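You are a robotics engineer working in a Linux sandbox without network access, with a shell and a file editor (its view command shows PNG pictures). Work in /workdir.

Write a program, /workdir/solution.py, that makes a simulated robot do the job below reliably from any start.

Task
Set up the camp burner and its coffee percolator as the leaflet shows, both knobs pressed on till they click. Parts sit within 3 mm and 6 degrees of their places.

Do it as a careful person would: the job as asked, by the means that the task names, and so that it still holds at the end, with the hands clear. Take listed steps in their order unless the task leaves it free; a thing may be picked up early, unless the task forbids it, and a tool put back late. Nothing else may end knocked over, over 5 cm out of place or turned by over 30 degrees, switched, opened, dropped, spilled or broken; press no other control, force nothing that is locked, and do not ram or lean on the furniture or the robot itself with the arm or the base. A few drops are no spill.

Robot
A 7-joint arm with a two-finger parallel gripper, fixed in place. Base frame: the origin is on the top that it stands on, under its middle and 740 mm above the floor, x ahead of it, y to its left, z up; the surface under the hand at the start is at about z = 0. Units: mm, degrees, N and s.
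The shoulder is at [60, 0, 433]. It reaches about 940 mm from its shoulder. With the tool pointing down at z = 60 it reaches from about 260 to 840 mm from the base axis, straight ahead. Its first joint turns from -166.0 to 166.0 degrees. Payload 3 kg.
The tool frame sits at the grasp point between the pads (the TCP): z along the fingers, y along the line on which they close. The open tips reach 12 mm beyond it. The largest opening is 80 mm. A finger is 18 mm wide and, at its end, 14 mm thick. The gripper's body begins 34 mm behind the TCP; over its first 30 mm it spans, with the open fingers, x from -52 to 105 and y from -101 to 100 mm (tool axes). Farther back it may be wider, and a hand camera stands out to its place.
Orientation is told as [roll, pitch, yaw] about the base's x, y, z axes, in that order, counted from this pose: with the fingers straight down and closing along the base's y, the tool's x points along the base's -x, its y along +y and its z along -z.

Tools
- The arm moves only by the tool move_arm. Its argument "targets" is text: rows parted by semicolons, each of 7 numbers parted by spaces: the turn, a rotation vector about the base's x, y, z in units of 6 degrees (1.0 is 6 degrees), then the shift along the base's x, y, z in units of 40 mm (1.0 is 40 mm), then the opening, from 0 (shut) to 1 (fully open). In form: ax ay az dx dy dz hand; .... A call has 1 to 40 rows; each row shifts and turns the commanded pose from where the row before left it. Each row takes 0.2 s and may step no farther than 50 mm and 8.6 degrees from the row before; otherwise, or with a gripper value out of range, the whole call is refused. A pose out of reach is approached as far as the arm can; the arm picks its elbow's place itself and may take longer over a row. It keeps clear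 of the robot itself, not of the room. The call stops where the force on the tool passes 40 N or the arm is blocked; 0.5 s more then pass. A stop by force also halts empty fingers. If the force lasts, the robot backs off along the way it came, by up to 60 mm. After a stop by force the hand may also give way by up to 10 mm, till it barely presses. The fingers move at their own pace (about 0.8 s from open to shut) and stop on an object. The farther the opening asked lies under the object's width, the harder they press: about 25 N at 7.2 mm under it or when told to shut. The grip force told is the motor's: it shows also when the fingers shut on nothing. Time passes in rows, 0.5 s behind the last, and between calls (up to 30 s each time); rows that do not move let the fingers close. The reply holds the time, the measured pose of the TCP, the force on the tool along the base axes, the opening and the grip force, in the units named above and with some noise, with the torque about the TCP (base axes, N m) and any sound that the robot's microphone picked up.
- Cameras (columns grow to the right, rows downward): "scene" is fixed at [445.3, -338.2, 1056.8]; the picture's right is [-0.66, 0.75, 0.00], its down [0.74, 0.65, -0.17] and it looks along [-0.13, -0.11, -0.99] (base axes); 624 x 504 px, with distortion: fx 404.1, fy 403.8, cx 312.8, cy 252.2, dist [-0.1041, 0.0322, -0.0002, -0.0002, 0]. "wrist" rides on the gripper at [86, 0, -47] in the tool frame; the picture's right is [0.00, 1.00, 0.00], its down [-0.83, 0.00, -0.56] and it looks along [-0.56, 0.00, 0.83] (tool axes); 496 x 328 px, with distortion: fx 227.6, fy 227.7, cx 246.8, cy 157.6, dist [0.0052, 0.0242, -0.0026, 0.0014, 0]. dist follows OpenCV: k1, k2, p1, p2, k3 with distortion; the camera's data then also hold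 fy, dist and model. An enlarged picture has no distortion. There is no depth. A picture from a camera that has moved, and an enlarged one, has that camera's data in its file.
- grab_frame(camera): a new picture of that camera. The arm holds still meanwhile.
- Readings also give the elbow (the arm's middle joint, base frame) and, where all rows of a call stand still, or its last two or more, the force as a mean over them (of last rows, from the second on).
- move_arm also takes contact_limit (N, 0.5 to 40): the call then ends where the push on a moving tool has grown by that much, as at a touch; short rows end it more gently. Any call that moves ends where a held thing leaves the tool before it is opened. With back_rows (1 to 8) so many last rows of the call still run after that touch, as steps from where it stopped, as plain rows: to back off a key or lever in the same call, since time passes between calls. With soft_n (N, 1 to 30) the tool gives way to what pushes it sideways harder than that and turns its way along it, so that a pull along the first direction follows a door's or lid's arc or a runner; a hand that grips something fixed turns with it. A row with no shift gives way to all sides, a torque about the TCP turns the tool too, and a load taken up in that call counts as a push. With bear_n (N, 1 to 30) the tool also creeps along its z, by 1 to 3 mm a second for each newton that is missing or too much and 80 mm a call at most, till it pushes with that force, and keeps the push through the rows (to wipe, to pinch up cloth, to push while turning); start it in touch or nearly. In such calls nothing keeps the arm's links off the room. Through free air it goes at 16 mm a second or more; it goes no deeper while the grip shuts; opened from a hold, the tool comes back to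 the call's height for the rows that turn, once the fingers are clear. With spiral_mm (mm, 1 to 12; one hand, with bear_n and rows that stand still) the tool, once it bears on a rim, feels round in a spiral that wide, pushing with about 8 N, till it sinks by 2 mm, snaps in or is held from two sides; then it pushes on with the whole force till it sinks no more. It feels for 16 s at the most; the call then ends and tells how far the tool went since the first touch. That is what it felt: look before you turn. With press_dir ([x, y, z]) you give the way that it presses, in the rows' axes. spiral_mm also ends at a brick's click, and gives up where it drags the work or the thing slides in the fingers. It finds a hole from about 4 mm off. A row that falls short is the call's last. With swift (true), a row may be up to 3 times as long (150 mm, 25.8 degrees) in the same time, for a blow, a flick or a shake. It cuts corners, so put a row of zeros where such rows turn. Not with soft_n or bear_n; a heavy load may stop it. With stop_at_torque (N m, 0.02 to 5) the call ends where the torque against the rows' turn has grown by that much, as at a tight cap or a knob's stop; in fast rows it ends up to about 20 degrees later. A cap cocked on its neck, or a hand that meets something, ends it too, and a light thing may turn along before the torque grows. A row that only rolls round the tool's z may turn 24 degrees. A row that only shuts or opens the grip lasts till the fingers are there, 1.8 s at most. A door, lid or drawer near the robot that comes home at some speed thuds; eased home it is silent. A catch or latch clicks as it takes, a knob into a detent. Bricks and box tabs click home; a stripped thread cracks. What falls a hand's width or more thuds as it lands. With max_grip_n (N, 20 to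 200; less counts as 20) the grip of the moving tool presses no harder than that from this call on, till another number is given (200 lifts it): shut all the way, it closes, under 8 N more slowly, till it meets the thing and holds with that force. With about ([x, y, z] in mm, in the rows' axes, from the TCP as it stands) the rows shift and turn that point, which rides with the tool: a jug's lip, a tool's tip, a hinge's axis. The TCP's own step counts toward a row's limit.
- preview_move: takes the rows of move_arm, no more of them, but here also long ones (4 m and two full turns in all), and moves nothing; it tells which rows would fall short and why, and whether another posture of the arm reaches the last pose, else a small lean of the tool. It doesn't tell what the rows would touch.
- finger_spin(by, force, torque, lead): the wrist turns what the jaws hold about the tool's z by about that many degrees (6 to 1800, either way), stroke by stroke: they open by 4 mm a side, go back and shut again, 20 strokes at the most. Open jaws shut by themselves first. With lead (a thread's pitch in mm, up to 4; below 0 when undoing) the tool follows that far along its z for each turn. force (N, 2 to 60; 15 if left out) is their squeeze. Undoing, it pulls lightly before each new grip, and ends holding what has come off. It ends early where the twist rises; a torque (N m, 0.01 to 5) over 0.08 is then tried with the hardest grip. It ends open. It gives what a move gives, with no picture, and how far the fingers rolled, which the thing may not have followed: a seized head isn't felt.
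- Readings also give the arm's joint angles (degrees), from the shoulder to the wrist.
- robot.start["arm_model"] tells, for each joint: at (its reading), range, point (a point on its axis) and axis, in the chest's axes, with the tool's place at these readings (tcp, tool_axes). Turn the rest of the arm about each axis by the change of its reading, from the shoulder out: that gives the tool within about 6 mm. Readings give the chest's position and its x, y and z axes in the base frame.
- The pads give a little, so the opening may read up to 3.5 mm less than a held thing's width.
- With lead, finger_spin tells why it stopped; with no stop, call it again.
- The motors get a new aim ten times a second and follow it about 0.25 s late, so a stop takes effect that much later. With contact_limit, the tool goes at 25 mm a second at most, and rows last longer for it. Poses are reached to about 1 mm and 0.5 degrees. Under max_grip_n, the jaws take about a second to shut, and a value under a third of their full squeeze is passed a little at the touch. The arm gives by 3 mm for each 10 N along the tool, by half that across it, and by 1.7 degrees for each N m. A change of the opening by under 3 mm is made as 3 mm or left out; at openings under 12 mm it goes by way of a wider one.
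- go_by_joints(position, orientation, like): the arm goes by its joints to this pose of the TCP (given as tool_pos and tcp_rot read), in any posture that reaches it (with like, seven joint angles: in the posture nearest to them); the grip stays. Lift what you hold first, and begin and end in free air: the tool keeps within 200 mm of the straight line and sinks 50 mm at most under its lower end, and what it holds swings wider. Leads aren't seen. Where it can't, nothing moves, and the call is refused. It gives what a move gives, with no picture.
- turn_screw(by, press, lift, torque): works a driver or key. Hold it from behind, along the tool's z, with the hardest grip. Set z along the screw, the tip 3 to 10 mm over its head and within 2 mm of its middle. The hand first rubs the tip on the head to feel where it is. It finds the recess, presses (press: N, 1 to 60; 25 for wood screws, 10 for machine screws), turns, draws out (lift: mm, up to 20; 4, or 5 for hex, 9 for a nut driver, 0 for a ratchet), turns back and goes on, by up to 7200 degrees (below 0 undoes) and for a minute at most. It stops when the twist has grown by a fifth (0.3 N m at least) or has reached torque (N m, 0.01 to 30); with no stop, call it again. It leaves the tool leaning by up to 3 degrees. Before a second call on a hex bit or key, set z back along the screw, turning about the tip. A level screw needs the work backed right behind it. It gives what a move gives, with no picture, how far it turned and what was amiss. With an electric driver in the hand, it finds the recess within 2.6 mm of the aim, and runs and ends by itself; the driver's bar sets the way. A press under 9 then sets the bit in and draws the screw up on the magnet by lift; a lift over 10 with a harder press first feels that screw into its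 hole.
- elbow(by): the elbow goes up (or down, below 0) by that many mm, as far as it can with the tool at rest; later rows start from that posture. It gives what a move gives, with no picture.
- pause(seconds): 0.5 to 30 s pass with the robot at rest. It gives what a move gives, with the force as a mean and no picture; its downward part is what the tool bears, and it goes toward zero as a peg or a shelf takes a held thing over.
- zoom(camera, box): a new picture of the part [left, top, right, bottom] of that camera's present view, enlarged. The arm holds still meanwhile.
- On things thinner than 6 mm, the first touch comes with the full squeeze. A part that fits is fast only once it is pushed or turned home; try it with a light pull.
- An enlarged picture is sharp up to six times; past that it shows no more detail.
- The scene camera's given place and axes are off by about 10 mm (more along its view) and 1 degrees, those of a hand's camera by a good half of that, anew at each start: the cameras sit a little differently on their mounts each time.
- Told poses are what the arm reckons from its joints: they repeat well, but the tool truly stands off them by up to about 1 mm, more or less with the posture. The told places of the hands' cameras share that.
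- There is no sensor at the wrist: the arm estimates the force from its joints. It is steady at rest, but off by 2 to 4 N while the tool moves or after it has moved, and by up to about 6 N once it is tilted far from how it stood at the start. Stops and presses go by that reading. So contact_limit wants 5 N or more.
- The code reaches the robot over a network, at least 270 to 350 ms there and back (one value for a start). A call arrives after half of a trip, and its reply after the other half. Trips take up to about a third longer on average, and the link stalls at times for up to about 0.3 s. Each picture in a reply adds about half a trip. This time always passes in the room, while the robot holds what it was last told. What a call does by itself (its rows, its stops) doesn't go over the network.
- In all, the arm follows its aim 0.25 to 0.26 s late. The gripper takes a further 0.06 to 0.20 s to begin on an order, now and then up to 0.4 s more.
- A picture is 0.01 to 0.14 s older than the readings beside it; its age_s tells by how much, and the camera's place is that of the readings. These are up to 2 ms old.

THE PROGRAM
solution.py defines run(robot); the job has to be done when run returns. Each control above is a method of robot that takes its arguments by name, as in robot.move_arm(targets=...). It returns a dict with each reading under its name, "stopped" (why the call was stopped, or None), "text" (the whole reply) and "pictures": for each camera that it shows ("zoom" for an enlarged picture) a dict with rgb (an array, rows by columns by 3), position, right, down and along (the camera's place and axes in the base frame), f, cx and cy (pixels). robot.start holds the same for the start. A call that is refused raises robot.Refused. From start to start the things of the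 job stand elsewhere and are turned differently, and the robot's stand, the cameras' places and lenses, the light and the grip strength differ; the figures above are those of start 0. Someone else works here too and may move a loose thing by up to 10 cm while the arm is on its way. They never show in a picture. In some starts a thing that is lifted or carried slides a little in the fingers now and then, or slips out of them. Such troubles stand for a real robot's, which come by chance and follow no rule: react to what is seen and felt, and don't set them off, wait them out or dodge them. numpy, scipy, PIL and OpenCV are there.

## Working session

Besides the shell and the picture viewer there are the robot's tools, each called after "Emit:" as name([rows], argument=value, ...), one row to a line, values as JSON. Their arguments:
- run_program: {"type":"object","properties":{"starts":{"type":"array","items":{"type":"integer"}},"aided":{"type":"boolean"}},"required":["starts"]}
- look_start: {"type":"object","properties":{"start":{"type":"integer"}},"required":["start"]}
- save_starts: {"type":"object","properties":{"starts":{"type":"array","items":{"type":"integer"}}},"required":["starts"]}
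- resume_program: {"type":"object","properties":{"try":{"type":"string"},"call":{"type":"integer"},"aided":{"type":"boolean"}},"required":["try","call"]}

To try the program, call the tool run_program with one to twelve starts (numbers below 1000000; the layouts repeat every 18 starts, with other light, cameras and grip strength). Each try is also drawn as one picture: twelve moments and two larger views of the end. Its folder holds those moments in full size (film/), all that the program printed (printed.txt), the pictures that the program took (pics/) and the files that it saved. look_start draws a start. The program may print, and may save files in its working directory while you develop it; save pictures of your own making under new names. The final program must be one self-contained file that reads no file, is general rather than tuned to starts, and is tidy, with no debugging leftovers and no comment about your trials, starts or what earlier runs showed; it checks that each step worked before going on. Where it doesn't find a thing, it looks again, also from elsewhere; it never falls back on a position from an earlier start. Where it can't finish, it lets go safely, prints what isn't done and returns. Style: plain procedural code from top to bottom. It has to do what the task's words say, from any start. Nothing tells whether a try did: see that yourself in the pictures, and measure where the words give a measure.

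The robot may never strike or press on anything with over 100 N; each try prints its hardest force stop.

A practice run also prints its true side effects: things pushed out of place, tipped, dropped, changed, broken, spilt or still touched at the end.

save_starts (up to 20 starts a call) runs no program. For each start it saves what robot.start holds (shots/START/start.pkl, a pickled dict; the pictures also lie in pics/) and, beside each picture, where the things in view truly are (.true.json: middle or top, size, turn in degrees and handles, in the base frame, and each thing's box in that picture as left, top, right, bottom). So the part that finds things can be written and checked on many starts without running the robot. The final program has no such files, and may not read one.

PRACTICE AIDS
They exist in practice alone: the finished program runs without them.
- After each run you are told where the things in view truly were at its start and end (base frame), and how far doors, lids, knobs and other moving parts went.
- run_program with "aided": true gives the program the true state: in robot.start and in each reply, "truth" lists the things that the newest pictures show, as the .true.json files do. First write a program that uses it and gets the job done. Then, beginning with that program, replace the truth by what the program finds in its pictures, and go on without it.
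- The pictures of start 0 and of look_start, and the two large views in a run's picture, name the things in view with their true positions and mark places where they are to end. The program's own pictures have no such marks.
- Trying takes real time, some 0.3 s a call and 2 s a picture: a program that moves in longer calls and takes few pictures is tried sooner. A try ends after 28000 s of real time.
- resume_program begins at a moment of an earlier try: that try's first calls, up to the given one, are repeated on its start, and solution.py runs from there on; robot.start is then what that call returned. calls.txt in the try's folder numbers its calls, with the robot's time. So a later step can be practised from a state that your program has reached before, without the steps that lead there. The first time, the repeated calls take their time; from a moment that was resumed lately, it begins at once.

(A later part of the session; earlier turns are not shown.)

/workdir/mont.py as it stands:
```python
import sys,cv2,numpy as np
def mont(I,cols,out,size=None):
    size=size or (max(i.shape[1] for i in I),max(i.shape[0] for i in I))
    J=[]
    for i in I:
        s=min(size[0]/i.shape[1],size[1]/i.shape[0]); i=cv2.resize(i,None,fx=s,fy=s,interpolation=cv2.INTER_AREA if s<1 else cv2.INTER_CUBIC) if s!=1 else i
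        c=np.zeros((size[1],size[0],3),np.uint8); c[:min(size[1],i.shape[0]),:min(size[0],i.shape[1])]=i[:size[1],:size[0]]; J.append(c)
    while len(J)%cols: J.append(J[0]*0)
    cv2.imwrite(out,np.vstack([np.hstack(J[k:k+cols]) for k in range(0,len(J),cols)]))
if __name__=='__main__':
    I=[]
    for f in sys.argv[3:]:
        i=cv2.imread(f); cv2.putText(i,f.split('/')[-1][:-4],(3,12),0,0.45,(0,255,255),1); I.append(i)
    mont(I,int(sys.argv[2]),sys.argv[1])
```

View /workdir/runs/060_start124/film.png

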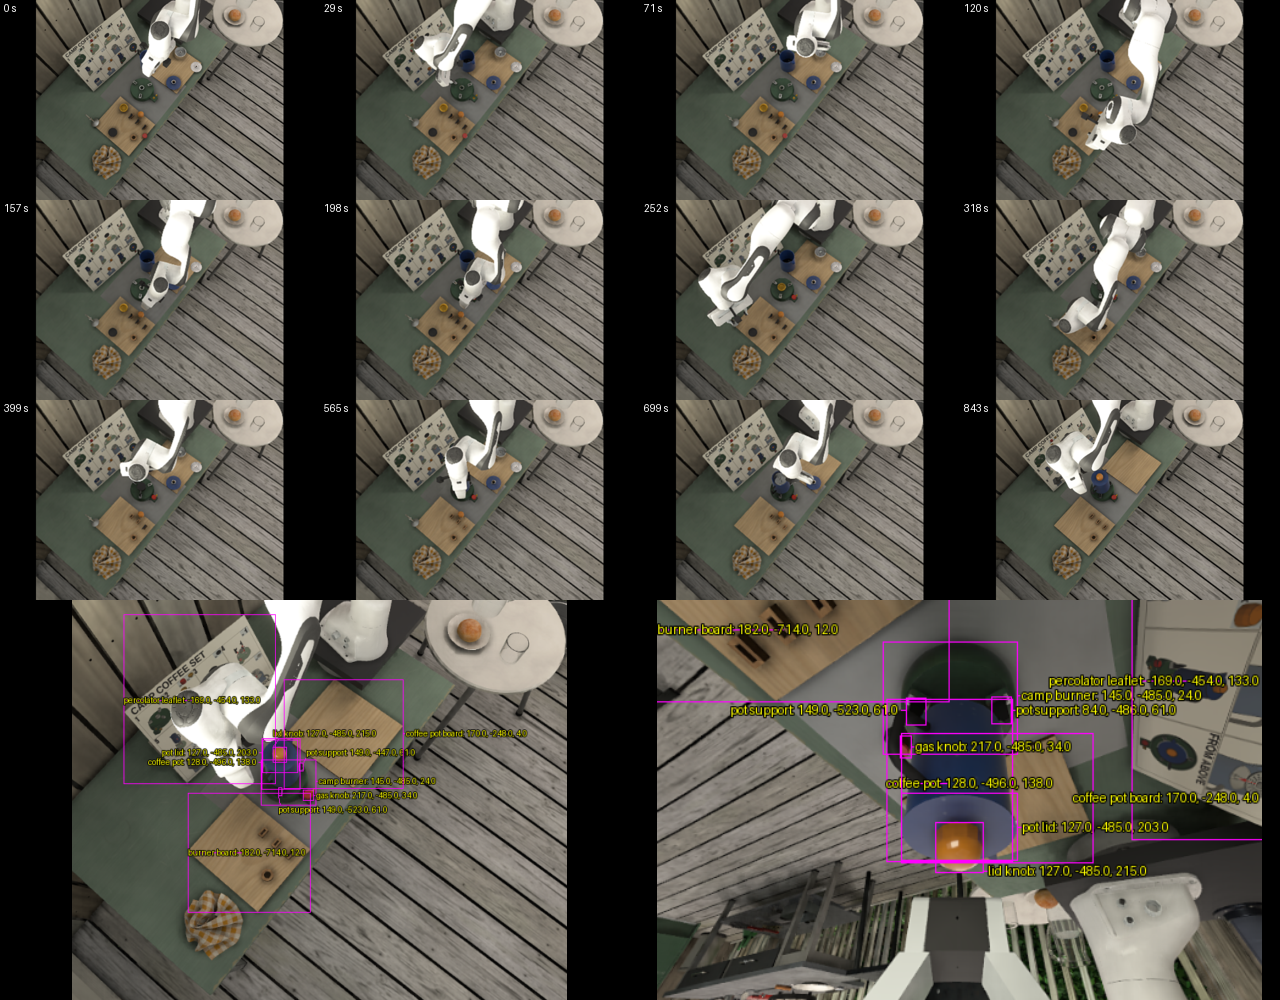

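```bash
cd /workdir && cat src/e_find.py; cat src/b_models.py
```

```text
# ---------------------------------------------------------------- looking round

def choose(tools, costs):
    """The given tool poses that the arm can take in free air, the cheapest first."""
    joints, miss = solve(tools)
    tools, joints, costs = tools[miss < 0.5], joints[miss < 0.5], costs[miss < 0.5]
    if not len(tools):
        return tools
    room = free_room(tools, joints)
    costs = costs + strain(joints) + 0.15 * np.linalg.norm(joints - S.joints, axis=1) + 10 / np.maximum(room, 1)
    return tools[[index for index in np.argsort(costs) if room[index] > 12]]


def look_at(target, span, toward=(0, 0, -1), side=None):
    """Points the hand camera at a place from so far, along a direction and with its picture's right to a side."""
    tools = np.array([turn(z=yaw) @ DOWN @ turn(y=pitch)
                      for yaw in range(0, 360, 15) for pitch in (34, 22, 10, -2, -12)])
    cameras = tools @ S.mount
    tools[:, :3, 3] = target - span * cameras[:, :3, 2] - cameras[:, :3, 3]
    costs = 4 * np.linalg.norm(cameras[:, :3, 2] - unit(np.array(toward, float)), axis=1)
    if side is not None:
        costs += 2 * np.linalg.norm(cameras[:, :3, 0] - side, axis=1)
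    return any(travel(tool) for tool in choose(tools, costs)[:3])


def calibrate(views):
    """Finds how the hand camera sits on its mount, and the burner's pose, from views of the burner."""
    slack = np.diag(np.square([0.3, 0.3, 0.3, 0.1, 0.1, 0.1]))
    for reach in (24, 4.5, 0):
        burner, sightings = S.things['burner'], []
        for view in views:
            steps = np.arange(-reach, reach + 1, 1.5)
            offsets = lattice(steps, steps, steps[::3]) @ camera(view)[:3, :3].T
            start = shift(*offsets[sweep(view, 'burner', burner, offsets, 1.5).argmax()]) @ burner
            starts = [start @ turn(z=yaw) for yaw in (np.arange(-6, 6.1, 1.5) if reach else [0])]
            pose, quality, information = match([view], 'burner', starts, 1, [9, 9, 9, 0.7, 0.7, 4])
            if quality > 0.5:
                weight = np.linalg.inv(np.linalg.inv(information + 1e-6 * np.eye(6)) + slack)
                sightings.append((camera(view), pose, np.linalg.cholesky(weight).T))
        if len(sightings) < 3:
            return False

        def misfit(x):
            stands, mount = moved(burner, x[:6]), moved(np.eye(4), x[6:])
            errors = [weight @ difference(eye @ np.linalg.inv(eye @ mount) @ stands, pose)
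                      for eye, pose, weight in sightings]
            return np.concatenate(errors + [stands[2, [0, 1, 3]] / [0.003, 0.003, 1], x[6:] / [15, 15, 15, 1, 1, 1]])

        x = least_squares(misfit, np.zeros(12), loss='soft_l1').x
        S.things['burner'] = upright(moved(burner, x[:6]))
        S.mount_error = S.mount_error @ moved(np.eye(4), x[6:])
    note('mount', difference(np.eye(4), S.mount_error).round(2), 'misfit', np.abs(misfit(x)).max().round(1))  #dev
    return np.median(np.abs(misfit(x))) < 1.5


def colour_cast(view, burner):
    """How the camera and the light tint the grey mat round the burner."""
    mat = apply(burner, np.vstack([circle(radius, 0, 4) for radius in (80, 85)]))
    mat = mat[in_sight(view, 'burner', burner, mat)]
    colours = np.stack([sample(view, view.rgb[..., channel], mat) + 1.0 for channel in range(3)], 1)
    return np.median(colours / colours.mean(1, keepdims=True), 0)


def start_up(robot):
    S.robot, S.held, S.grip, S.clicked, S.built = robot, None, None, False, ['burner']
    S.aim, S.opening, S.tight = shift(z=-1e4), 80.0, False
    S.sought, S.fallen, S.refuted, S.pushed = list(FINDING_ORDER), {}, [], []
    read_arm(robot.start)
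    take_readings(robot.start)
    S.mount = np.linalg.inv(S.tool) @ told_camera(robot.start['pictures']['wrist'])
    S.mount_error, S.cast = np.eye(4), np.ones(3)


def find_burner(around):
    """Looks for the burner near a place; returns an enlarged view of it and its pose, or None."""
    for offset in [np.zeros(3), *circle(130, 0, 200)[::2]]:
        if look_at(around + offset, 460):
            for _, pose in likely_poses(snapshot(), 'burner')[:2]:
                view = close_up(skin_of('burner', pose), 25)
                starts = [pose @ turn(z=yaw) for yaw in (0, -4, 4)]
                pose, quality, _ = match([view], 'burner', starts, 6, [9, 9, 9, 1, 1, 4])
                note('burner %.2f %.2f' % (quality, likeness(view, 'burner', pose, quality)))  #dev
                if likeness(view, 'burner', pose, quality) > 0.55:
                    return view, upright(pose)
    return None


def get_bearings():
    """Finds the burner and the leaflet, and gauges the hand camera on the way; False if that fails."""
    scene = told_camera(S.robot.start['pictures']['scene'])
    S.middle = scene[:3, 3] - scene[:3, 2] * scene[2, 3] / scene[2, 2]
    glide(shift(z=max(0, 390 - S.tool[2, 3])) @ S.tool, 20)
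    found = find_burner(S.middle)
    if found is None:
        return False
    views, burner, overviews = [found[0]], found[1], []
    S.things['burner'], S.middle, S.cast = burner, burner[:3, 3] * [1, 1, 0], colour_cast(*found)
    note('cast', S.cast.round(2))  #dev
    for side in (1, -1):
        if look_at(S.middle, 460, side=side * burner[:3, 1]):
            overviews.append(snapshot())
            views.append(close_up(skin_of('burner', burner), 25))
            break
    for angle in range(0, 720, 100):
        side = (burner @ turn(z=angle))[:3, 1]
        if look_at(apply(burner, (0, 0, 48)), 235, side=side):
            views.append(close_up(skin_of('burner', burner), 25))
        if len(views) >= 5 and calibrate(views):
            break
    else:
        return False
    S.middle = S.things['burner'][:3, 3] * [1, 1, 0]
    for side in (1, -1, 1):
        score, pose = leaflet_pose(overviews or [snapshot()])
        note('leaflet %.2f' % score)  #dev
        if score > 0.125:
            break
        if look_at(S.middle, 520, side=side * burner[:3, 1]):
            overviews.append(snapshot())
    askew = (heading(S.things['burner']) - heading(pose) + 90) % 180 - 90
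    S.things['leaflet'], S.table = pose, shift(*S.middle) @ turn(z=heading(pose) + np.clip(askew / 2, -10, 10))
    return score > 0.08


FINDING_ORDER = ('pot', 'lid', 'full rack', 'gas knob', 'lid knob', 'burner head', 'basket', 'spreader plate',
                 'pump stem', 'burner cap')
# Places to look from, along the row of things and toward the leaflet.
STATIONS = [(230, 0, 0), (-230, 0, 0), (0, 0, 0), (310, -70, 0), (-310, -70, 0), (160, -110, 0), (-160, -110, 0),
            (290, 70, 0), (-290, 70, 0)]


def remember(name, pose):
    if name == 'full rack':
        S.things.update({support: pose @ holder for support, holder in HOLDERS.items()})
    S.things[name.replace('full ', '')] = pose
    S.sought.remove(name)
    S.fallen.pop(name, None)


def lose(name, guess):
    """Forgets a part's pose, and notes a guess at it, near which it may now lie any way up."""
    note('LOSE', name, middle_of(name, guess).round())  #dev
    S.things.pop(name, None)
    S.sought.append(name)
    S.fallen[name] = guess
    S.refuted = []


def is_ring(name, middle):
    """Whether what seems to be the lid knob is where the rack's wooden ring stands."""
    return (name == 'lid knob' and 'rack' in S.things
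            and np.linalg.norm(middle - middle_of('rack', S.things['rack'] @ RING)) < 10)


def recognise(view, name, pose, least):
    """Adds a thing to the known ones if an enlarged view shows it near a pose."""
    pose, score = measure_loose(view, name, pose)
    note('  seen', name, '%.2f' % score, error(name, pose))  #dev
    if score > least:
        remember(name, pose)


def locate(name, guess, around=0):
    """Looks from three sides, and adds a fallen part to the known things if it lies as guessed or so far off."""
    middle = middle_of(name, guess)
    if name not in S.sought or is_ring(name, middle) or any(np.linalg.norm(middle - other) < 12 for other in S.refuted):
        return
    size, box = SIZES[kind(name)], np.vstack([np.eye(3), -np.eye(3)])
    views = [close_up(middle + (size + 18 + around) * box, 0) for angle in (0, 120, 240)
             if look_at(middle, 230 + 1.3 * size, turn(z=angle)[:3, :3] @ (1, 0, -1.8))]
    for step in [np.zeros(3), *circle(around, 0, 99)[:8 * around]] if len(views) > 1 else []:
        pose, score = measure_any_way(views, name, shift(*step) @ guess)
        note('located', name, '%.2f' % score, (middle + step).round(), error(name, pose))  #dev
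        if score > 0.45 and not is_ring(name, middle_of(name, pose)):
            remember(name, pose)
            return
    if len(S.sought) == 1:
        S.refuted.append(middle)


def scan(view, least=0.55, hopeful=0.33):
    """Looks more closely at the places of a wide view where a sought thing may be."""
    sightings = []
    for name in list(S.sought):
        for score, pose in likely_poses(view, name)[:3]:
            if score > hopeful and name in S.sought:
                note(' zoom for', name, '%.2f' % score)  #dev
                near = close_up(skin_of(name, pose), 75 if name == 'full rack' else 30)
                if name in S.fallen:
                    sightings += [(name, pose)] * int(measure_any_way([near], name, pose)[1] > least - 0.15)
                else:
                    for _, pose in [(score, pose)] if name == 'full rack' else likely_poses(near, name)[:1]:
                        recognise(near, name, pose, least)
    for name, pose in sightings:
        locate(name, pose)


def search():
    """Looks where parts have fallen, then from place to place, until every part is known.

    In the last round, a part that is still missing may lie any way up.
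    """
    for name, guess in list(S.fallen.items()):
        if name in S.sought and look_at(middle_of(name, guess) * [1, 1, 0], 380):
            scan(snapshot())
        locate(name, guess, 28)
    for least, hopeful, span in ((0.57, 0.42, 420), (0.5, 0.3, 350), (0.5, 0.3, 480)):
        for place in apply(S.table, STATIONS):
            if S.sought and look_at(place * [1, 1, 0], span):
                scan(snapshot(), least, hopeful)
        if span == 350:
            S.fallen = {name: S.fallen.get(name, shift(*S.middle)) for name in S.sought if name != 'full rack'}


def look_again(name, least=0.45):
    """Measures a loose part anew in an enlarged view, or forgets it if it has gone from its place."""
    known = S.things[name]
    pose, score = measure_loose(close_up(skin_of(name, known), 15), name, known)
    note('look', name, '%.2f' % score, error(name, pose))  #dev
    if score > least * (0.6 if name in HOLDERS or astray(known) else 1):
        S.things[name] = pose
    else:
        lose(name, known)
    return name in S.things


def review(view):
    """Checks that the loose parts in a wide view are still in their places."""
    for name in SEATS:
        if name in S.things and name not in S.built and share_in_sight(view, name, S.things[name]) > 0.9:
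            pose, quality, _ = fit([view], name, S.things[name], [2, 2, 1, 1, 1, 1], 3)
            if likeness(view, name, pose, quality) < 0.3:
                look_again(name, 0.35)


def inspect(name):
    """Looks down on a part and its neighbours, and searches for what has gone; returns the view, or None."""
    for _ in range(3):
        if name not in S.things:
            search()
        if name not in S.things or not any(look_at(S.things[name][:3, 3], span) for span in (330, 400)):
            return None
        view, known = snapshot(), set(S.things)
        review(view)
        if name in S.things:
            look_again(name)
        gone = known - set(S.things)
        scan(view)
        if not gone:
            break
        search()
    return view if name in S.things else None


# ---------------------------------------------------------------- the shapes of the things

def stencil(polygon):
    """A polygon as a mask of quarter millimetres, shrunk by one of them."""
    low = polygon.min(0) - 1
    mask = np.zeros(np.ceil((polygon.max(0) + 1 - low) * 4).astype(int)[::-1], np.uint8)
    cv2.fillPoly(mask, [np.round((polygon - low) * 64).astype(np.int32)], 1, shift=4)
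    return low, cv2.erode(mask, np.ones((3, 3), np.uint8)) > 0


def covers(solid, across, up):
    low, mask = solid['stencil']
    column = np.clip((across - low[0]) * 4 + 0.5, 0, mask.shape[1] - 1).astype(np.int32)
    row = np.clip((up - low[1]) * 4 + 0.5, 0, mask.shape[0] - 1).astype(np.int32)
    return mask[row, column]


def turned(profile, rims=(), walls=(), frame=np.eye(4)):
    """A round solid from (radius, height) pairs; rims numbers its sharp corners, walls the faces that outline it."""
    profile = np.array(profile, float)
    filled = np.where([True, False] & (profile == 0), -1, profile)
    return dict(form='turned', corners=profile, rims=rims, walls=walls, frame=frame, stencil=stencil(filled))


def slab(polygon, half, frame=np.eye(4), drawn=True):
    """A flat solid from (x, z) corners that reaches half its thickness to either side."""
    polygon = np.array(polygon, float)
    front, back = np.insert(polygon, 1, half, 1), np.insert(polygon, 1, -half, 1)
    segments = loop(front) + loop(back) + list(zip(front, back)) if drawn else []
    return dict(form='slab', corners=polygon, half=half, segments=segments, frame=frame, stencil=stencil(polygon))


def block(x0, x1, half, z0, z1, frame=np.eye(4)):
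    return slab([(x0, z0), (x1, z0), (x1, z1), (x0, z1)], half, frame, drawn=False)


def tube(path, radius):
    """Round rods from one (x, z) corner to the next."""
    return [turned([(0, 0), (radius, 0), (radius, np.hypot(*run)), (0, np.hypot(*run))], (), (1,),
                   shift(x, 0, z) @ turn(y=np.degrees(np.arctan2(*run))))
            for (x, z), run in zip(path, np.diff(path, axis=0))]


def creases(corners, frame=np.eye(4)):
    return dict(form='lines', segments=loop(np.array(corners, float)), frame=frame)


def rectangle(half_x, half_y, height, frame=np.eye(4)):
    return creases(np.array([(-1, -1, 1), (1, -1, 1), (1, 1, 1), (-1, 1, 1)]) * [half_x, half_y, height], frame)


def placed(solids, frames):
    return [dict(solid, frame=frame @ solid['frame']) for frame in frames for solid in solids]


SLOTS = [turn(z=angle) @ shift(x=51) for angle in (90, 210, 330)]
VALVE = shift(y=-90)
SHEET = turn(x=60) @ shift(y=150)
HOLDERS = {'support 1': shift(y=50), 'support 2': shift(), 'support 3': shift(y=-50)}
RING = shift(-85, -40)
SHAPES = {
    'burner': [
        turned([(0, 0), (72, 0), (72, 18), (66, 32), (0, 32)]),
        turned([(14, 32), (14, 48), (10.75, 48), (9.45, 46.5), (9.45, 32)], (1, 2, 3)),
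        turned([(0, 24), (7, 24), (7, 26), (2.5, 26), (2.5, 36), (0, 36)], (2,), (3,), VALVE),
        block(-16, 16, 19, 0, 24, shift(y=-89)),
        *[block(-12, 12, 6.5, 32, 48, slot) for slot in SLOTS],
        *[rectangle(*half, 48, slot) for slot in SLOTS for half in ((12, 6.5), (9.85, 3.85))]],
    'gas knob': [turned([(0, 9), (3.6, 9), (3.6, 0), (14, 0), (14, 14), (12, 16), (0, 16)], (2, 3, 4, 5), (3,))],
    'burner head': [turned([(0, 0), (7.6, 0), (9, 1.4), (9, 13), (24, 16), (24, 26), (18.4, 26), (16.9, 24.3),
                            (16.9, 19), (0, 19)], (1, 4, 5, 6, 7, 8), (2, 4))],
    'burner cap': [turned([(0, 0), (15, 0), (16, 1), (16, 6), (25, 6), (25, 13.7), (22, 16), (0, 16)], (1, 4), (4, 5))],
    'support': [slab([(-8, 0), (8, 0), (8, 54), (3, 54), (-1.5, 44), (-23, 44), (-23, 39), (-8, 30)], 2)],
    'pot': [
        turned([(0, 0), (47.6, 0), (43, 120), (41.2, 120), (40, 118.5), (44.6, 4), (31, 4), (31, 10), (28.2, 10),
                (25.7, 7), (25.7, 4), (0, 4)], (1, 2, 4), (1,)),
        *tube([(43, 104), (70, 104), (78, 95.5), (78, 51.5), (46, 35)], 4.5),
        slab([(-43, 116), (-60, 117), (-45, 92)], 4, drawn=False),
        creases([(-41, 11, 117), (-62.3, 0, 119), (-41, -11, 117)])],
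    'pump stem': [turned([(0, 0), (25, 0), (25, 3), (3.5, 13.5), (3.5, 62), (8, 62), (8, 65), (3.5, 65), (3.5, 119),
                          (2.5, 120), (0, 120)], (1, 2, 6, 9), (3, 7))],
    'stem foot': [turned([(0, 0), (25, 0), (25, 3), (0, 15)], (1, 2))],
    'basket': [turned([(3.9, 0), (35, 0), (35, 38), (32.4, 38), (32.4, 2), (7, 2), (7, 36), (5.2, 36), (3.9, 34.7)],
                      (1, 2, 3, 6, 7), (1, 5))],
    'spreader plate': [turned([(3.9, 0), (35, 0), (35, 2.5), (8.5, 2.5), (8.5, 12), (5.4, 12), (3.9, 10.5)],
                              (1, 2, 3, 4, 5), (3,))],
    'lid': [turned([(9.8, 6), (12.7, 6), (35.6, 6), (35.6, 0), (38, 0), (39, 1), (39, 6), (45, 6), (45, 8.5),
                    (12.9, 10), (12.9, 20.5), (12, 22), (9.8, 22)], (0, 1, 3, 7, 8, 11, 12), (9,))],
    'lid knob': [turned([(0, 12), (13.2, 12), (13.2, 0), (17.6, 0), (17.6, 13), (16, 20), (12, 24), (5, 26), (0, 26)],
                        (2, 3, 4), (3, 4))],
    'holder': [block(-13.2, 13.2, 7.2, 0, 15), rectangle(13.2, 7.2, 15)],
    'stand': [block(-260, 90, 203, 75, 100, shift(y=72))],
    'robot': [turned([(0, 100), (95, 100), (95, 480), (0, 480)]), block(-160, 0, 95, 100, 150)],
    'leaflet': [
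        slab([(-150, 0), (150, 0), (0, -130)], 210, SHEET @ turn(z=90), drawn=False),
        rectangle(210, 150, 0, SHEET)],
}
SHAPES['rack'] = [turned([(9.6, 0), (17, 0), (17, 15), (9.6, 15)], (2, 3), (1,), RING),
                  *placed(SHAPES['holder'], HOLDERS.values())]
SHAPES['knobbed lid'] = SHAPES['lid'] + placed(SHAPES['lid knob'], [shift(z=10)])
SHAPES['full rack'] = SHAPES['rack'] + placed(SHAPES['support'], HOLDERS.values())


def surface(solids, spacing):
    """Points spread over the faces of solids."""
    points = []
    for solid in solids:
        if solid['form'] == 'lines':
            continue
        rim = np.vstack([solid['corners']] + [spaced(a, b, spacing) for a, b in loop(solid['corners'])])
        if solid['form'] == 'turned':
            own = np.vstack([circle(radius, height, spacing) for radius, height in rim])
        else:
            half, low, high = solid['half'], rim.min(0), rim.max(0)
            faces = lattice(np.arange(low[0], high[0], spacing), [-half, half], np.arange(low[1], high[1], spacing))
            own = np.vstack([faces[covers(solid, faces[:, 0], faces[:, 2])]]
                            + [np.insert(rim, 1, y, 1) for y in np.linspace(-half, half, int(2 * half / spacing) + 2)])
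        points.append(apply(solid['frame'], own))
    return np.vstack(points)


def outline(solids, eye, spacing):
    """Points and directions of the edges that solids may show to an eye."""
    points, directions = [], []
    for solid in solids:
        segments, pieces = list(solid.get('segments', [])), []
        if solid['form'] == 'turned':
            x, y, z = own_eye = apply(np.linalg.inv(solid['frame']), eye)
            for index in {wall + end for wall in solid['walls'] for end in (0, 1)} - set(solid['rims']):
                ring = circle(*solid['corners'][index], spacing)
                sight = own_eye - ring
                outward = (sight * unit(ring * [1, 1, 0])).sum(1)
                below, above = (rise * outward - run * sight[:, 2] > 0
                                for run, rise in np.diff(solid['corners'][index - 1:index + 2], axis=0))
                pieces.append((ring[below != above], unit(np.cross([0, 0, 1], ring[below != above]))))
            for index in solid['rims']:
                ring = circle(*solid['corners'][index], spacing)
                pieces.append((ring, unit(np.cross([0, 0, 1], ring))))
            for index in solid['walls']:
                (r0, z0), (r1, z1) = solid['corners'][index:index + 2]
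                cosine = (r0 + (r1 - r0) * (z - z0) / (z1 - z0)) / max(np.hypot(x, y), 1e-9)
                for angle in np.arctan2(y, x) + np.array([1, -1]) * np.arccos(cosine) if abs(cosine) < 1 else []:
                    c, s = np.cos(angle), np.sin(angle)
                    segments.append(np.array([[r0 * c, r0 * s, z0], [r1 * c, r1 * s, z1]]))
        for start, end in segments:
            line = spaced(start, end, spacing)
            pieces.append((line, np.tile(unit(end - start), (len(line), 1))))
        for own, along in pieces:
            points.append(apply(solid['frame'], own))
            directions.append(along @ solid['frame'][:3, :3].T)
    return np.vstack(points), np.vstack(directions)


RAY = np.concatenate([np.arange(0.3, 6, 0.45), np.arange(6, 40, 1.0), np.arange(40, 260, 2.0),
                      np.arange(260, 500, 10.0)]).astype(np.float32)


def hidden(solids, pose, points, eye):
    """Which points the solids, standing at a pose, hide from an eye."""
    rays, lengths = unit(eye - points), np.linalg.norm(eye - points, axis=1, keepdims=True)
    result = np.zeros(len(points), bool)
    for solid in solids:
        if solid['form'] == 'lines':
            continue
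        inverse = np.linalg.inv(pose @ solid['frame'])
        starts, ways = apply(inverse, points), rays @ inverse[:3, :3].T
        ahead = np.maximum(-(starts * ways).sum(1, keepdims=True), 0)
        size = np.hypot(np.linalg.norm(solid['corners'], axis=1).max(), solid.get('half', 0))
        near = np.flatnonzero((np.linalg.norm(starts + ahead * ways, axis=1) < size) & ~result)
        skipped = np.maximum(ahead - size, 0)
        starts, before_eye = starts + skipped * ways, RAY < (lengths - skipped)[near]
        x, y, z = [starts[near, i, None].astype(np.float32) + ways[near, i, None].astype(np.float32) * RAY
                   for i in range(3)]
        if solid['form'] == 'turned':
            result[near] = (covers(solid, np.hypot(x, y), z) & before_eye).any(1)
        else:
            result[near] = (covers(solid, x, z) & (np.abs(y) < solid['half'] - 0.2) & before_eye).any(1)
    return result


def kind(name):
    return name.rstrip(' 0123456789')


LARGE = ('stand', 'robot', 'leaflet')
SKINS = {name: surface(solids, 12 if name in LARGE else 6) for name, solids in SHAPES.items()}
SKINS['full rack'] = SKINS['full rack'][SKINS['full rack'][:, 2] > 17]
CENTRES = {name: (skin.min(0) + skin.max(0)) / 2 * [name == 'support', 0, 1] for name, skin in SKINS.items()}
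SIZES = {name: np.linalg.norm(skin - CENTRES[name], axis=1).max() for name, skin in SKINS.items()}
RADII = {name: np.hypot(*skin[skin[:, 2] < skin[:, 2].min() + 25, :2].T).max() for name, skin in SKINS.items()}


def skin_of(name, pose):
    return apply(pose, SKINS[kind(name)])


def middle_of(name, pose):
    return apply(pose, CENTRES[kind(name)])


def astray(pose):
    """Whether a thing doesn't simply stand on the table or a board."""
    return tilt(pose) > 26 or pose[2, 3] > 14


def solids_of(name, pose):
    """A thing's solids; a support that stands on the board has its holder round it."""
    return SHAPES[kind(name)] + (SHAPES['holder'] if kind(name) == 'support' and not astray(pose) else [])
```

```bash
cd /workdir && ls runs/060_start124/pics | wc -l; ls runs/060_start124/pics | head -20; head -20 runs/060_start124/calls.txt | cut -c1-200; cat dev/hooks.py; cat dev/off.py; cat tmp/pic.py; cat lg
```

```text
226
000_scene.json
000_scene.png
000_wrist.json
000_wrist.png
005_wrist.json
005_wrist.png
006_zoom.json
006_zoom.png
010_wrist.json
010_wrist.png
011_zoom.json
011_zoom.png
015_zoom.json
015_zoom.png
019_zoom.json
019_zoom.png
023_zoom.json
023_zoom.png
027_wrist.json
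027_wrist.png
1 1.7 s move_arm
2 3.2 s move_arm
3 5.5 s move_arm
4 5.9 s grab_frame
5 9.0 s zoom
6 12.7 s move_arm
7 15.1 s move_arm
8 15.4 s grab_frame
9 15.9 s zoom
10 18.2 s move_arm
11 20.5 s move_arm
12 20.9 s zoom
13 29.4 s move_arm
14 31.6 s move_arm
15 32.0 s zoom
16 35.3 s move_arm
17 37.6 s move_arm
18 38.0 s zoom
19 53.4 s move_arm
20 55.7 s move_arm

import pickle,time as _time,base64,zlib
np.set_printoptions(suppress=True,linewidth=200)
S.held=None; S.built=[]; S.count=0; S.calls=0; S.truth={}; S.now=0; S.records=[]; S.states={}; S.logfile=None; S.t0=_time.time()
NAMES={'camp burner':'burner','pot support':'support','coffee pot':'pot','coffee basket':'basket','pot lid':'lid','percolator leaflet':'leaflet'}
def note(*a):
    if S.logfile: print('%6.1f %4.0f c%d p%d'%(S.now,_time.time()-S.t0,S.calls,S.count),*a,file=S.logfile,flush=True)
def true_pose(t):
    n=NAMES.get(t['name'],t['name']); h=t['size'][2]
    T=shift(*t['centre'])@turn(z=t['yaw'])@shift(z=-h/2)
    return T@{'burner':shift(y=18),'pot':shift(x=-10.6),'support':shift(x=7.5),'leaflet':shift(y=-96)}.get(n,np.eye(4))
def learn(truth):
    S.fresh=truth or []
    for t in truth or []:
        n=NAMES.get(t['name'],t['name'])
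        if n=='support':
            old=[k for k in S.truth if kind(k)==n and np.linalg.norm(np.subtract(S.truth[k]['centre'],t['centre']))<15]
            n=old[0] if old else 'support %d'%(1+sum(kind(k)==n for k in S.truth))
        if t.get('size'):
            if n in S.truth and kind(n)!=kind(S.held or '') and kind(n) not in map(kind,S.built[-1:]) and np.linalg.norm(np.subtract(S.truth[n]['centre'],t['centre']))>5: note('  TRUTH MOVED',n,S.truth[n]['centre'],'->',t['centre'],'tilt',t['tilt'])
            S.truth[n]=t
def error(name,pose):
    if name=='full rack': name='support'
    T=[t for t in getattr(S,'fresh',[]) if NAMES.get(t['name'],t['name'])==kind(name)] or [t for k,t in S.truth.items() if kind(k)==kind(name)]
    if not T: return 'at %s tilt %.0f'%(pose[:3,3].round(),tilt(pose))
    c=apply(pose,({'pot':10.6,'support':-7.5,'burner':0}.get(kind(name),0),-18 if name=='burner' else 0,T[0]['size'][2]/2)); t=min(T,key=lambda t:np.linalg.norm(c-t['centre']))
    return 'err %s tilt %.0f/%d%s%s'%((c-t['centre']).round(1),tilt(pose),t['tilt'],' yaw %.0f'%((heading(pose)-t['yaw']+180)%360-180) if kind(name) in KEYED else '',' WRONG' if np.linalg.norm(c-t['centre'])>8 else '')
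SKIP=('robot','records','states','logfile','t0')
def state(): return pickle.dumps({k:v for k,v in vars(S).items() if k not in SKIP})
class Spy:
    def __init__(s,robot):
        s.r=robot; s.start=robot.start; s.Refused=robot.Refused; learn(robot.start.get('truth')); S.logfile=open('log.txt','w')
    def __getattr__(s,name):
        def call(**k):
            S.states[S.calls]=state()
            r=getattr(s.r,name)(**k); S.now=r.get('time',S.now); S.calls+=1
            if r.get('pictures'):
                S.count+=1; learn(r.get('truth'))
                S.records.append(dict(number=S.count,camera=k.get('camera'),truth=r.get('truth'),width=S.width,held=S.held,grip=S.grip,things=dict(S.things),built=list(S.built),mount=S.mount,mount_error=S.mount_error,tool=S.tool))
            if 'tool_pos' in r:
                text=r['text'].split(']]')[-1].replace('\n',' ').strip()
                text=text.replace('the force on the tool changed by as much as was asked; the commanded pose now lies on the','touch').replace('stopped in row','row')
                text=__import__('re').sub(r'stops so far: \d+, the hardest at \d+ N ?','',text).strip()
                if text and not r.get('pictures'): note('  <',name,r['tool_pos'],r['ft_force'],r['gripper_width'],text[:text.find('touch')+5] if 'touch' in text else text[:300])
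            return r
        return call
def save(): pickle.dump(dict(records=S.records,states=S.states,truth=S.truth,things=S.things,mount_error=S.mount_error),open('log.pkl','wb'))
def finish():
    S.robot.grab_frame(camera='scene'); note('END')
def restore(robot,blob):
    vars(S).update(pickle.loads(zlib.decompress(base64.b64decode(blob)))); S.robot=Spy(robot); S.robot.start=dict(robot.start,pictures={'wrist':dict(rgb=np.zeros((328,496,3)),f=227.6,cx=246.8,cy=157.6)})
    for k,v in dict(sought=[],fallen={},refuted=[],pushed=[],tight=False,cast=np.ones(3)).items(): vars(S).setdefault(k,v)
    S.fallen={k:v if v.ndim==2 else shift(*v-CENTRES[kind(k)]) for k,v in S.fallen.items()}
    if 'table' not in vars(S): S.table=shift(*S.middle)@turn(z=heading(S.things['leaflet']))
    if 'tool_pos' in robot.start: take_readings(robot.start); S.aim=S.tool
def guarded(f):
    def g(robot):
        try: f(robot)
        except BaseException:
            import traceback; note(traceback.format_exc()); raise
        finally: save()
    return g
run=guarded(run)
import os; os.environ['OMP_NUM_THREADS']=os.environ['OPENBLAS_NUM_THREADS']='1'
import glob,json,pickle,sys
sys.path.insert(0,'/workdir')
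from mont import mont
exec(''.join(open(f).read() for f in sorted(glob.glob('/workdir/src/*.py')))+open('/workdir/dev/hooks.py').read())
cv2.setNumThreads(1)
def boot(s):
    st=pickle.load(open(f'/workdir/shots/{s%18}/start.pkl','rb')); start_up(SimpleNamespace(start=st))
def load(run,only=None):
    run=run if '/' in run else '/workdir/runs/'+run
    boot(int(run.split('start')[-1])); L=pickle.load(open(run+'/log.pkl','rb')); S.truth=L['truth']; S.mount_error=L['mount_error']; S.final=L['things']
    files=[f for f in sorted(glob.glob(run+'/pics/*.png'),key=lambda f:int(os.path.basename(f).split('_')[0])) if not os.path.basename(f).startswith('000')]; V=[]
    for f,r in zip(files,L['records']):
        if only is not None and r["number"] not in only: continue
        p=json.load(open(f[:-3]+'json')); p['rgb']=cv2.imread(f)[:,:,::-1]; S.mount=r['mount']; S.width=r['width']; S.held=r['held']; S.grip=r['grip']; S.count=r['number']
        v=make_view(p); v.on_hand=r['camera']=='wrist'; v.rec=r; v.wide=not f.endswith('zoom.png'); V.append(v)
    S.held=None; return V
def drawn(v,items,sc=1,text=''):
    im=cv2.resize(np.ascontiguousarray(v.rgb[:,:,::-1]),None,fx=sc,fy=sc,interpolation=cv2.INTER_CUBIC)
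    for n,T in items:
        X,_=visible_edges(v,n,T,5/sc)
        for a in project(v,apply(T,X))[0]: cv2.circle(im,tuple(np.round((a*sc+(sc-1)/2)*16).astype(int)),14,(0,255,0),-1,cv2.LINE_AA,4)
    cv2.putText(im,text,(3,16),0,0.55,(255,0,255),2); return im
SURVEYS=sorted(glob.glob('/workdir/runs/01[23]_start*'),key=lambda r:int(r.split('start')[-1]))
import sys,glob,os
sys.path.insert(0,'/workdir')
from mont import mont
run=sys.argv[1]; files=[f for f in sorted(glob.glob(f'/workdir/runs/{run}/pics/*.png'),key=lambda f:int(os.path.basename(f).split('_')[0])) if not os.path.basename(f).startswith('000')]
os.system('python3 /workdir/mont.py /workdir/tmp/m.png %s %s'%(sys.argv[2],' '.join(files[int(n)-1] for n in sys.argv[3:])))
#!/usr/bin/env python3
"""lg RUN [from s] [to s] [all] : compact log; by default only the unusual lines"""
import sys,re
run=sys.argv[1]; a=float(sys.argv[2]) if len(sys.argv)>2 else 0; b=float(sys.argv[3]) if len(sys.argv)>3 else 1e9; full=len(sys.argv)>4
def nums(s): return [float(x) for x in re.findall(r'-?\d+\.?\d*',s)]
def vec(s,i=0): return nums(re.findall(r'\[(.*?)\]',s)[i])
n=0
for l in open(f'/workdir/runs/{run}/log.txt'):
    m=re.match(r'\s*([\d.]+)\s+\d+ (c\d+ p\d+) (.*)',l)
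    if not m: print(l.rstrip()[:150]); continue
    t,s=float(m[1]),m[3].strip()
    if not a<=t<=b: continue
    s=re.sub(r'stops so far: \d+, the hardest at \d+ N ?','',s)
    w=s.split()[0]
    if w=='<':
        rest=re.sub(r'^< \w+ \[.*?\] \[.*?\] [\d.]+ ?','',s)
        if not rest or (not full and re.fullmatch(r'(heard: snap )?row \d+: touch',rest)): continue
    elif not full:
        if w in('TRUTH','zoom','shut','lifted','entry','pressed','burner','leaflet','mount'): continue
        if w=='travel' and 'None' not in s or w=='any': continue
        if w=='seen' and not('WRONG' in s and nums(s.split('err')[0])[-1]>.5): continue
        if w=='look' and nums(s.split(' err')[0].split(' at ')[0])[-1]>.5 and 'WRONG' not in s and ('err' not in s or max(map(abs,vec(s)))<2.7): continue
        if w=='hold' and nums(s.split('cost')[1])[0]<7: continue
        if w=='down' and max(map(abs,vec(s)))<1.5: continue
        if w=='in':
            q=nums(s.split(' q ')[1])
            if q[0]>.55 and q[1]<q[0]+.12 and ('err' not in s or max(map(abs,vec(s,2)))<2.2): continue
        if w=='target' and nums(s.split(' q ')[1])[0]>.6 and max(map(abs,vec(s)))<1.3: continue
        if w=='sunk' and max(map(abs,vec(s)))<2.1: continue
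        if w=='check' and nums(s.split(' q ')[1])[0]>.55 and max(map(abs,vec(s)))<2.2: continue
        if w in('side','before','handle','drawing','END'): continue
        if w=='POT' and max(map(abs,vec(s)))<1.5: continue
        if w=='look' and s.split()[1]=='support' and nums(s.split(' at ')[0].split(' err')[0])[-1]>.33: continue
    s=re.sub(r'\s+',' ',s); s=re.sub(r'(?<!\d)0\.(\d)',r'.\1',s); s=re.sub(r'-?(?<![\d.])0\.(?!\d)','0',s).replace('[ ','[').replace(' ]',']')
    s=s.replace('; the commanded pose is now the measured one','')
    print('%.0f'%t,m[2],s[:170]); n+=1
    if n>(70 if full else 60): print('...'); break
```

```bash
cd /workdir && cat mont.py; python3 tmp/pic.py 060_start124 6 $(seq 8 43)
```

```text
import sys,cv2,numpy as np
def mont(I,cols,out,size=None):
    size=size or (max(i.shape[1] for i in I),max(i.shape[0] for i in I))
    J=[]
    for i in I:
        s=min(size[0]/i.shape[1],size[1]/i.shape[0]); i=cv2.resize(i,None,fx=s,fy=s,interpolation=cv2.INTER_AREA if s<1 else cv2.INTER_CUBIC) if s!=1 else i
        c=np.zeros((size[1],size[0],3),np.uint8); c[:min(size[1],i.shape[0]),:min(size[0],i.shape[1])]=i[:size[1],:size[0]]; J.append(c)
    while len(J)%cols: J.append(J[0]*0)
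    cv2.imwrite(out,np.vstack([np.hstack(J[k:k+cols]) for k in range(0,len(J),cols)]))
if __name__=='__main__':
    I=[]
    for f in sys.argv[3:]:
        i=cv2.imread(f); cv2.putText(i,f.split('/')[-1][:-4],(3,12),0,0.45,(0,255,255),1); I.append(i)
    mont(I,int(sys.argv[2]),sys.argv[1])
```

View /workdir/tmp/m.png

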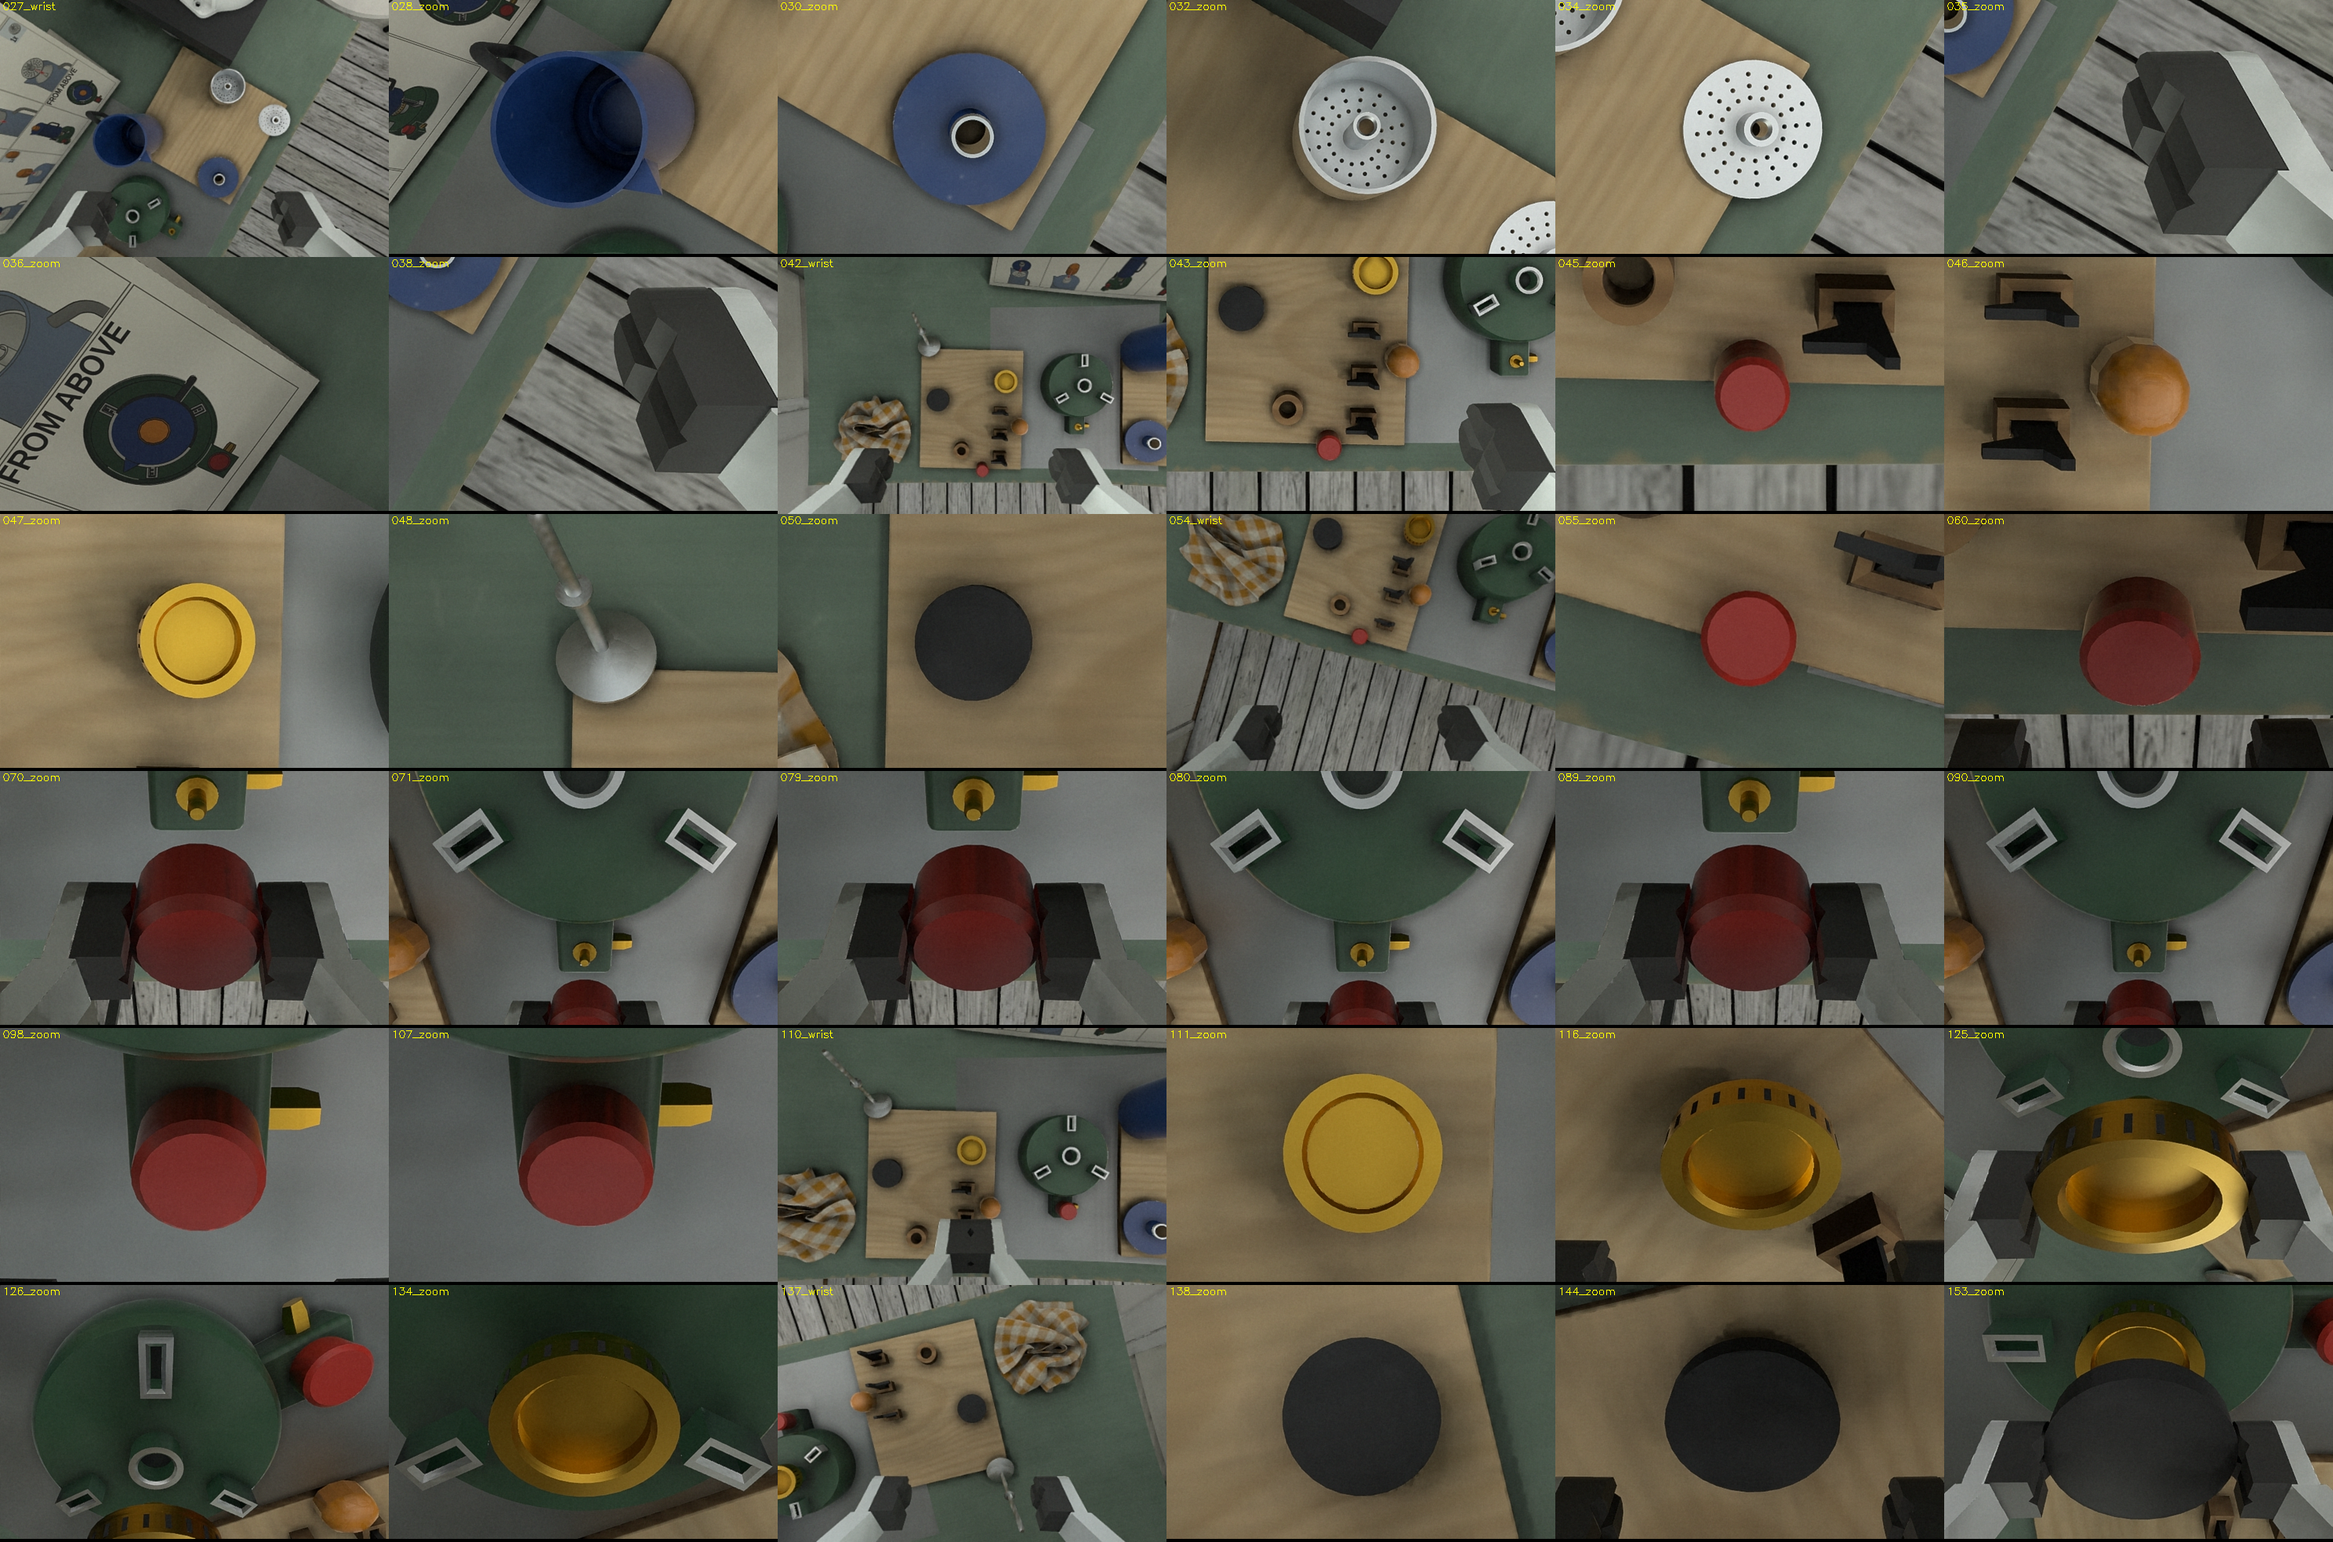

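```bash
cd /workdir && python3 tmp/pic.py 060_start124 4 $(seq 63 74) 108 109 110 111
```

```text
(no output)
```

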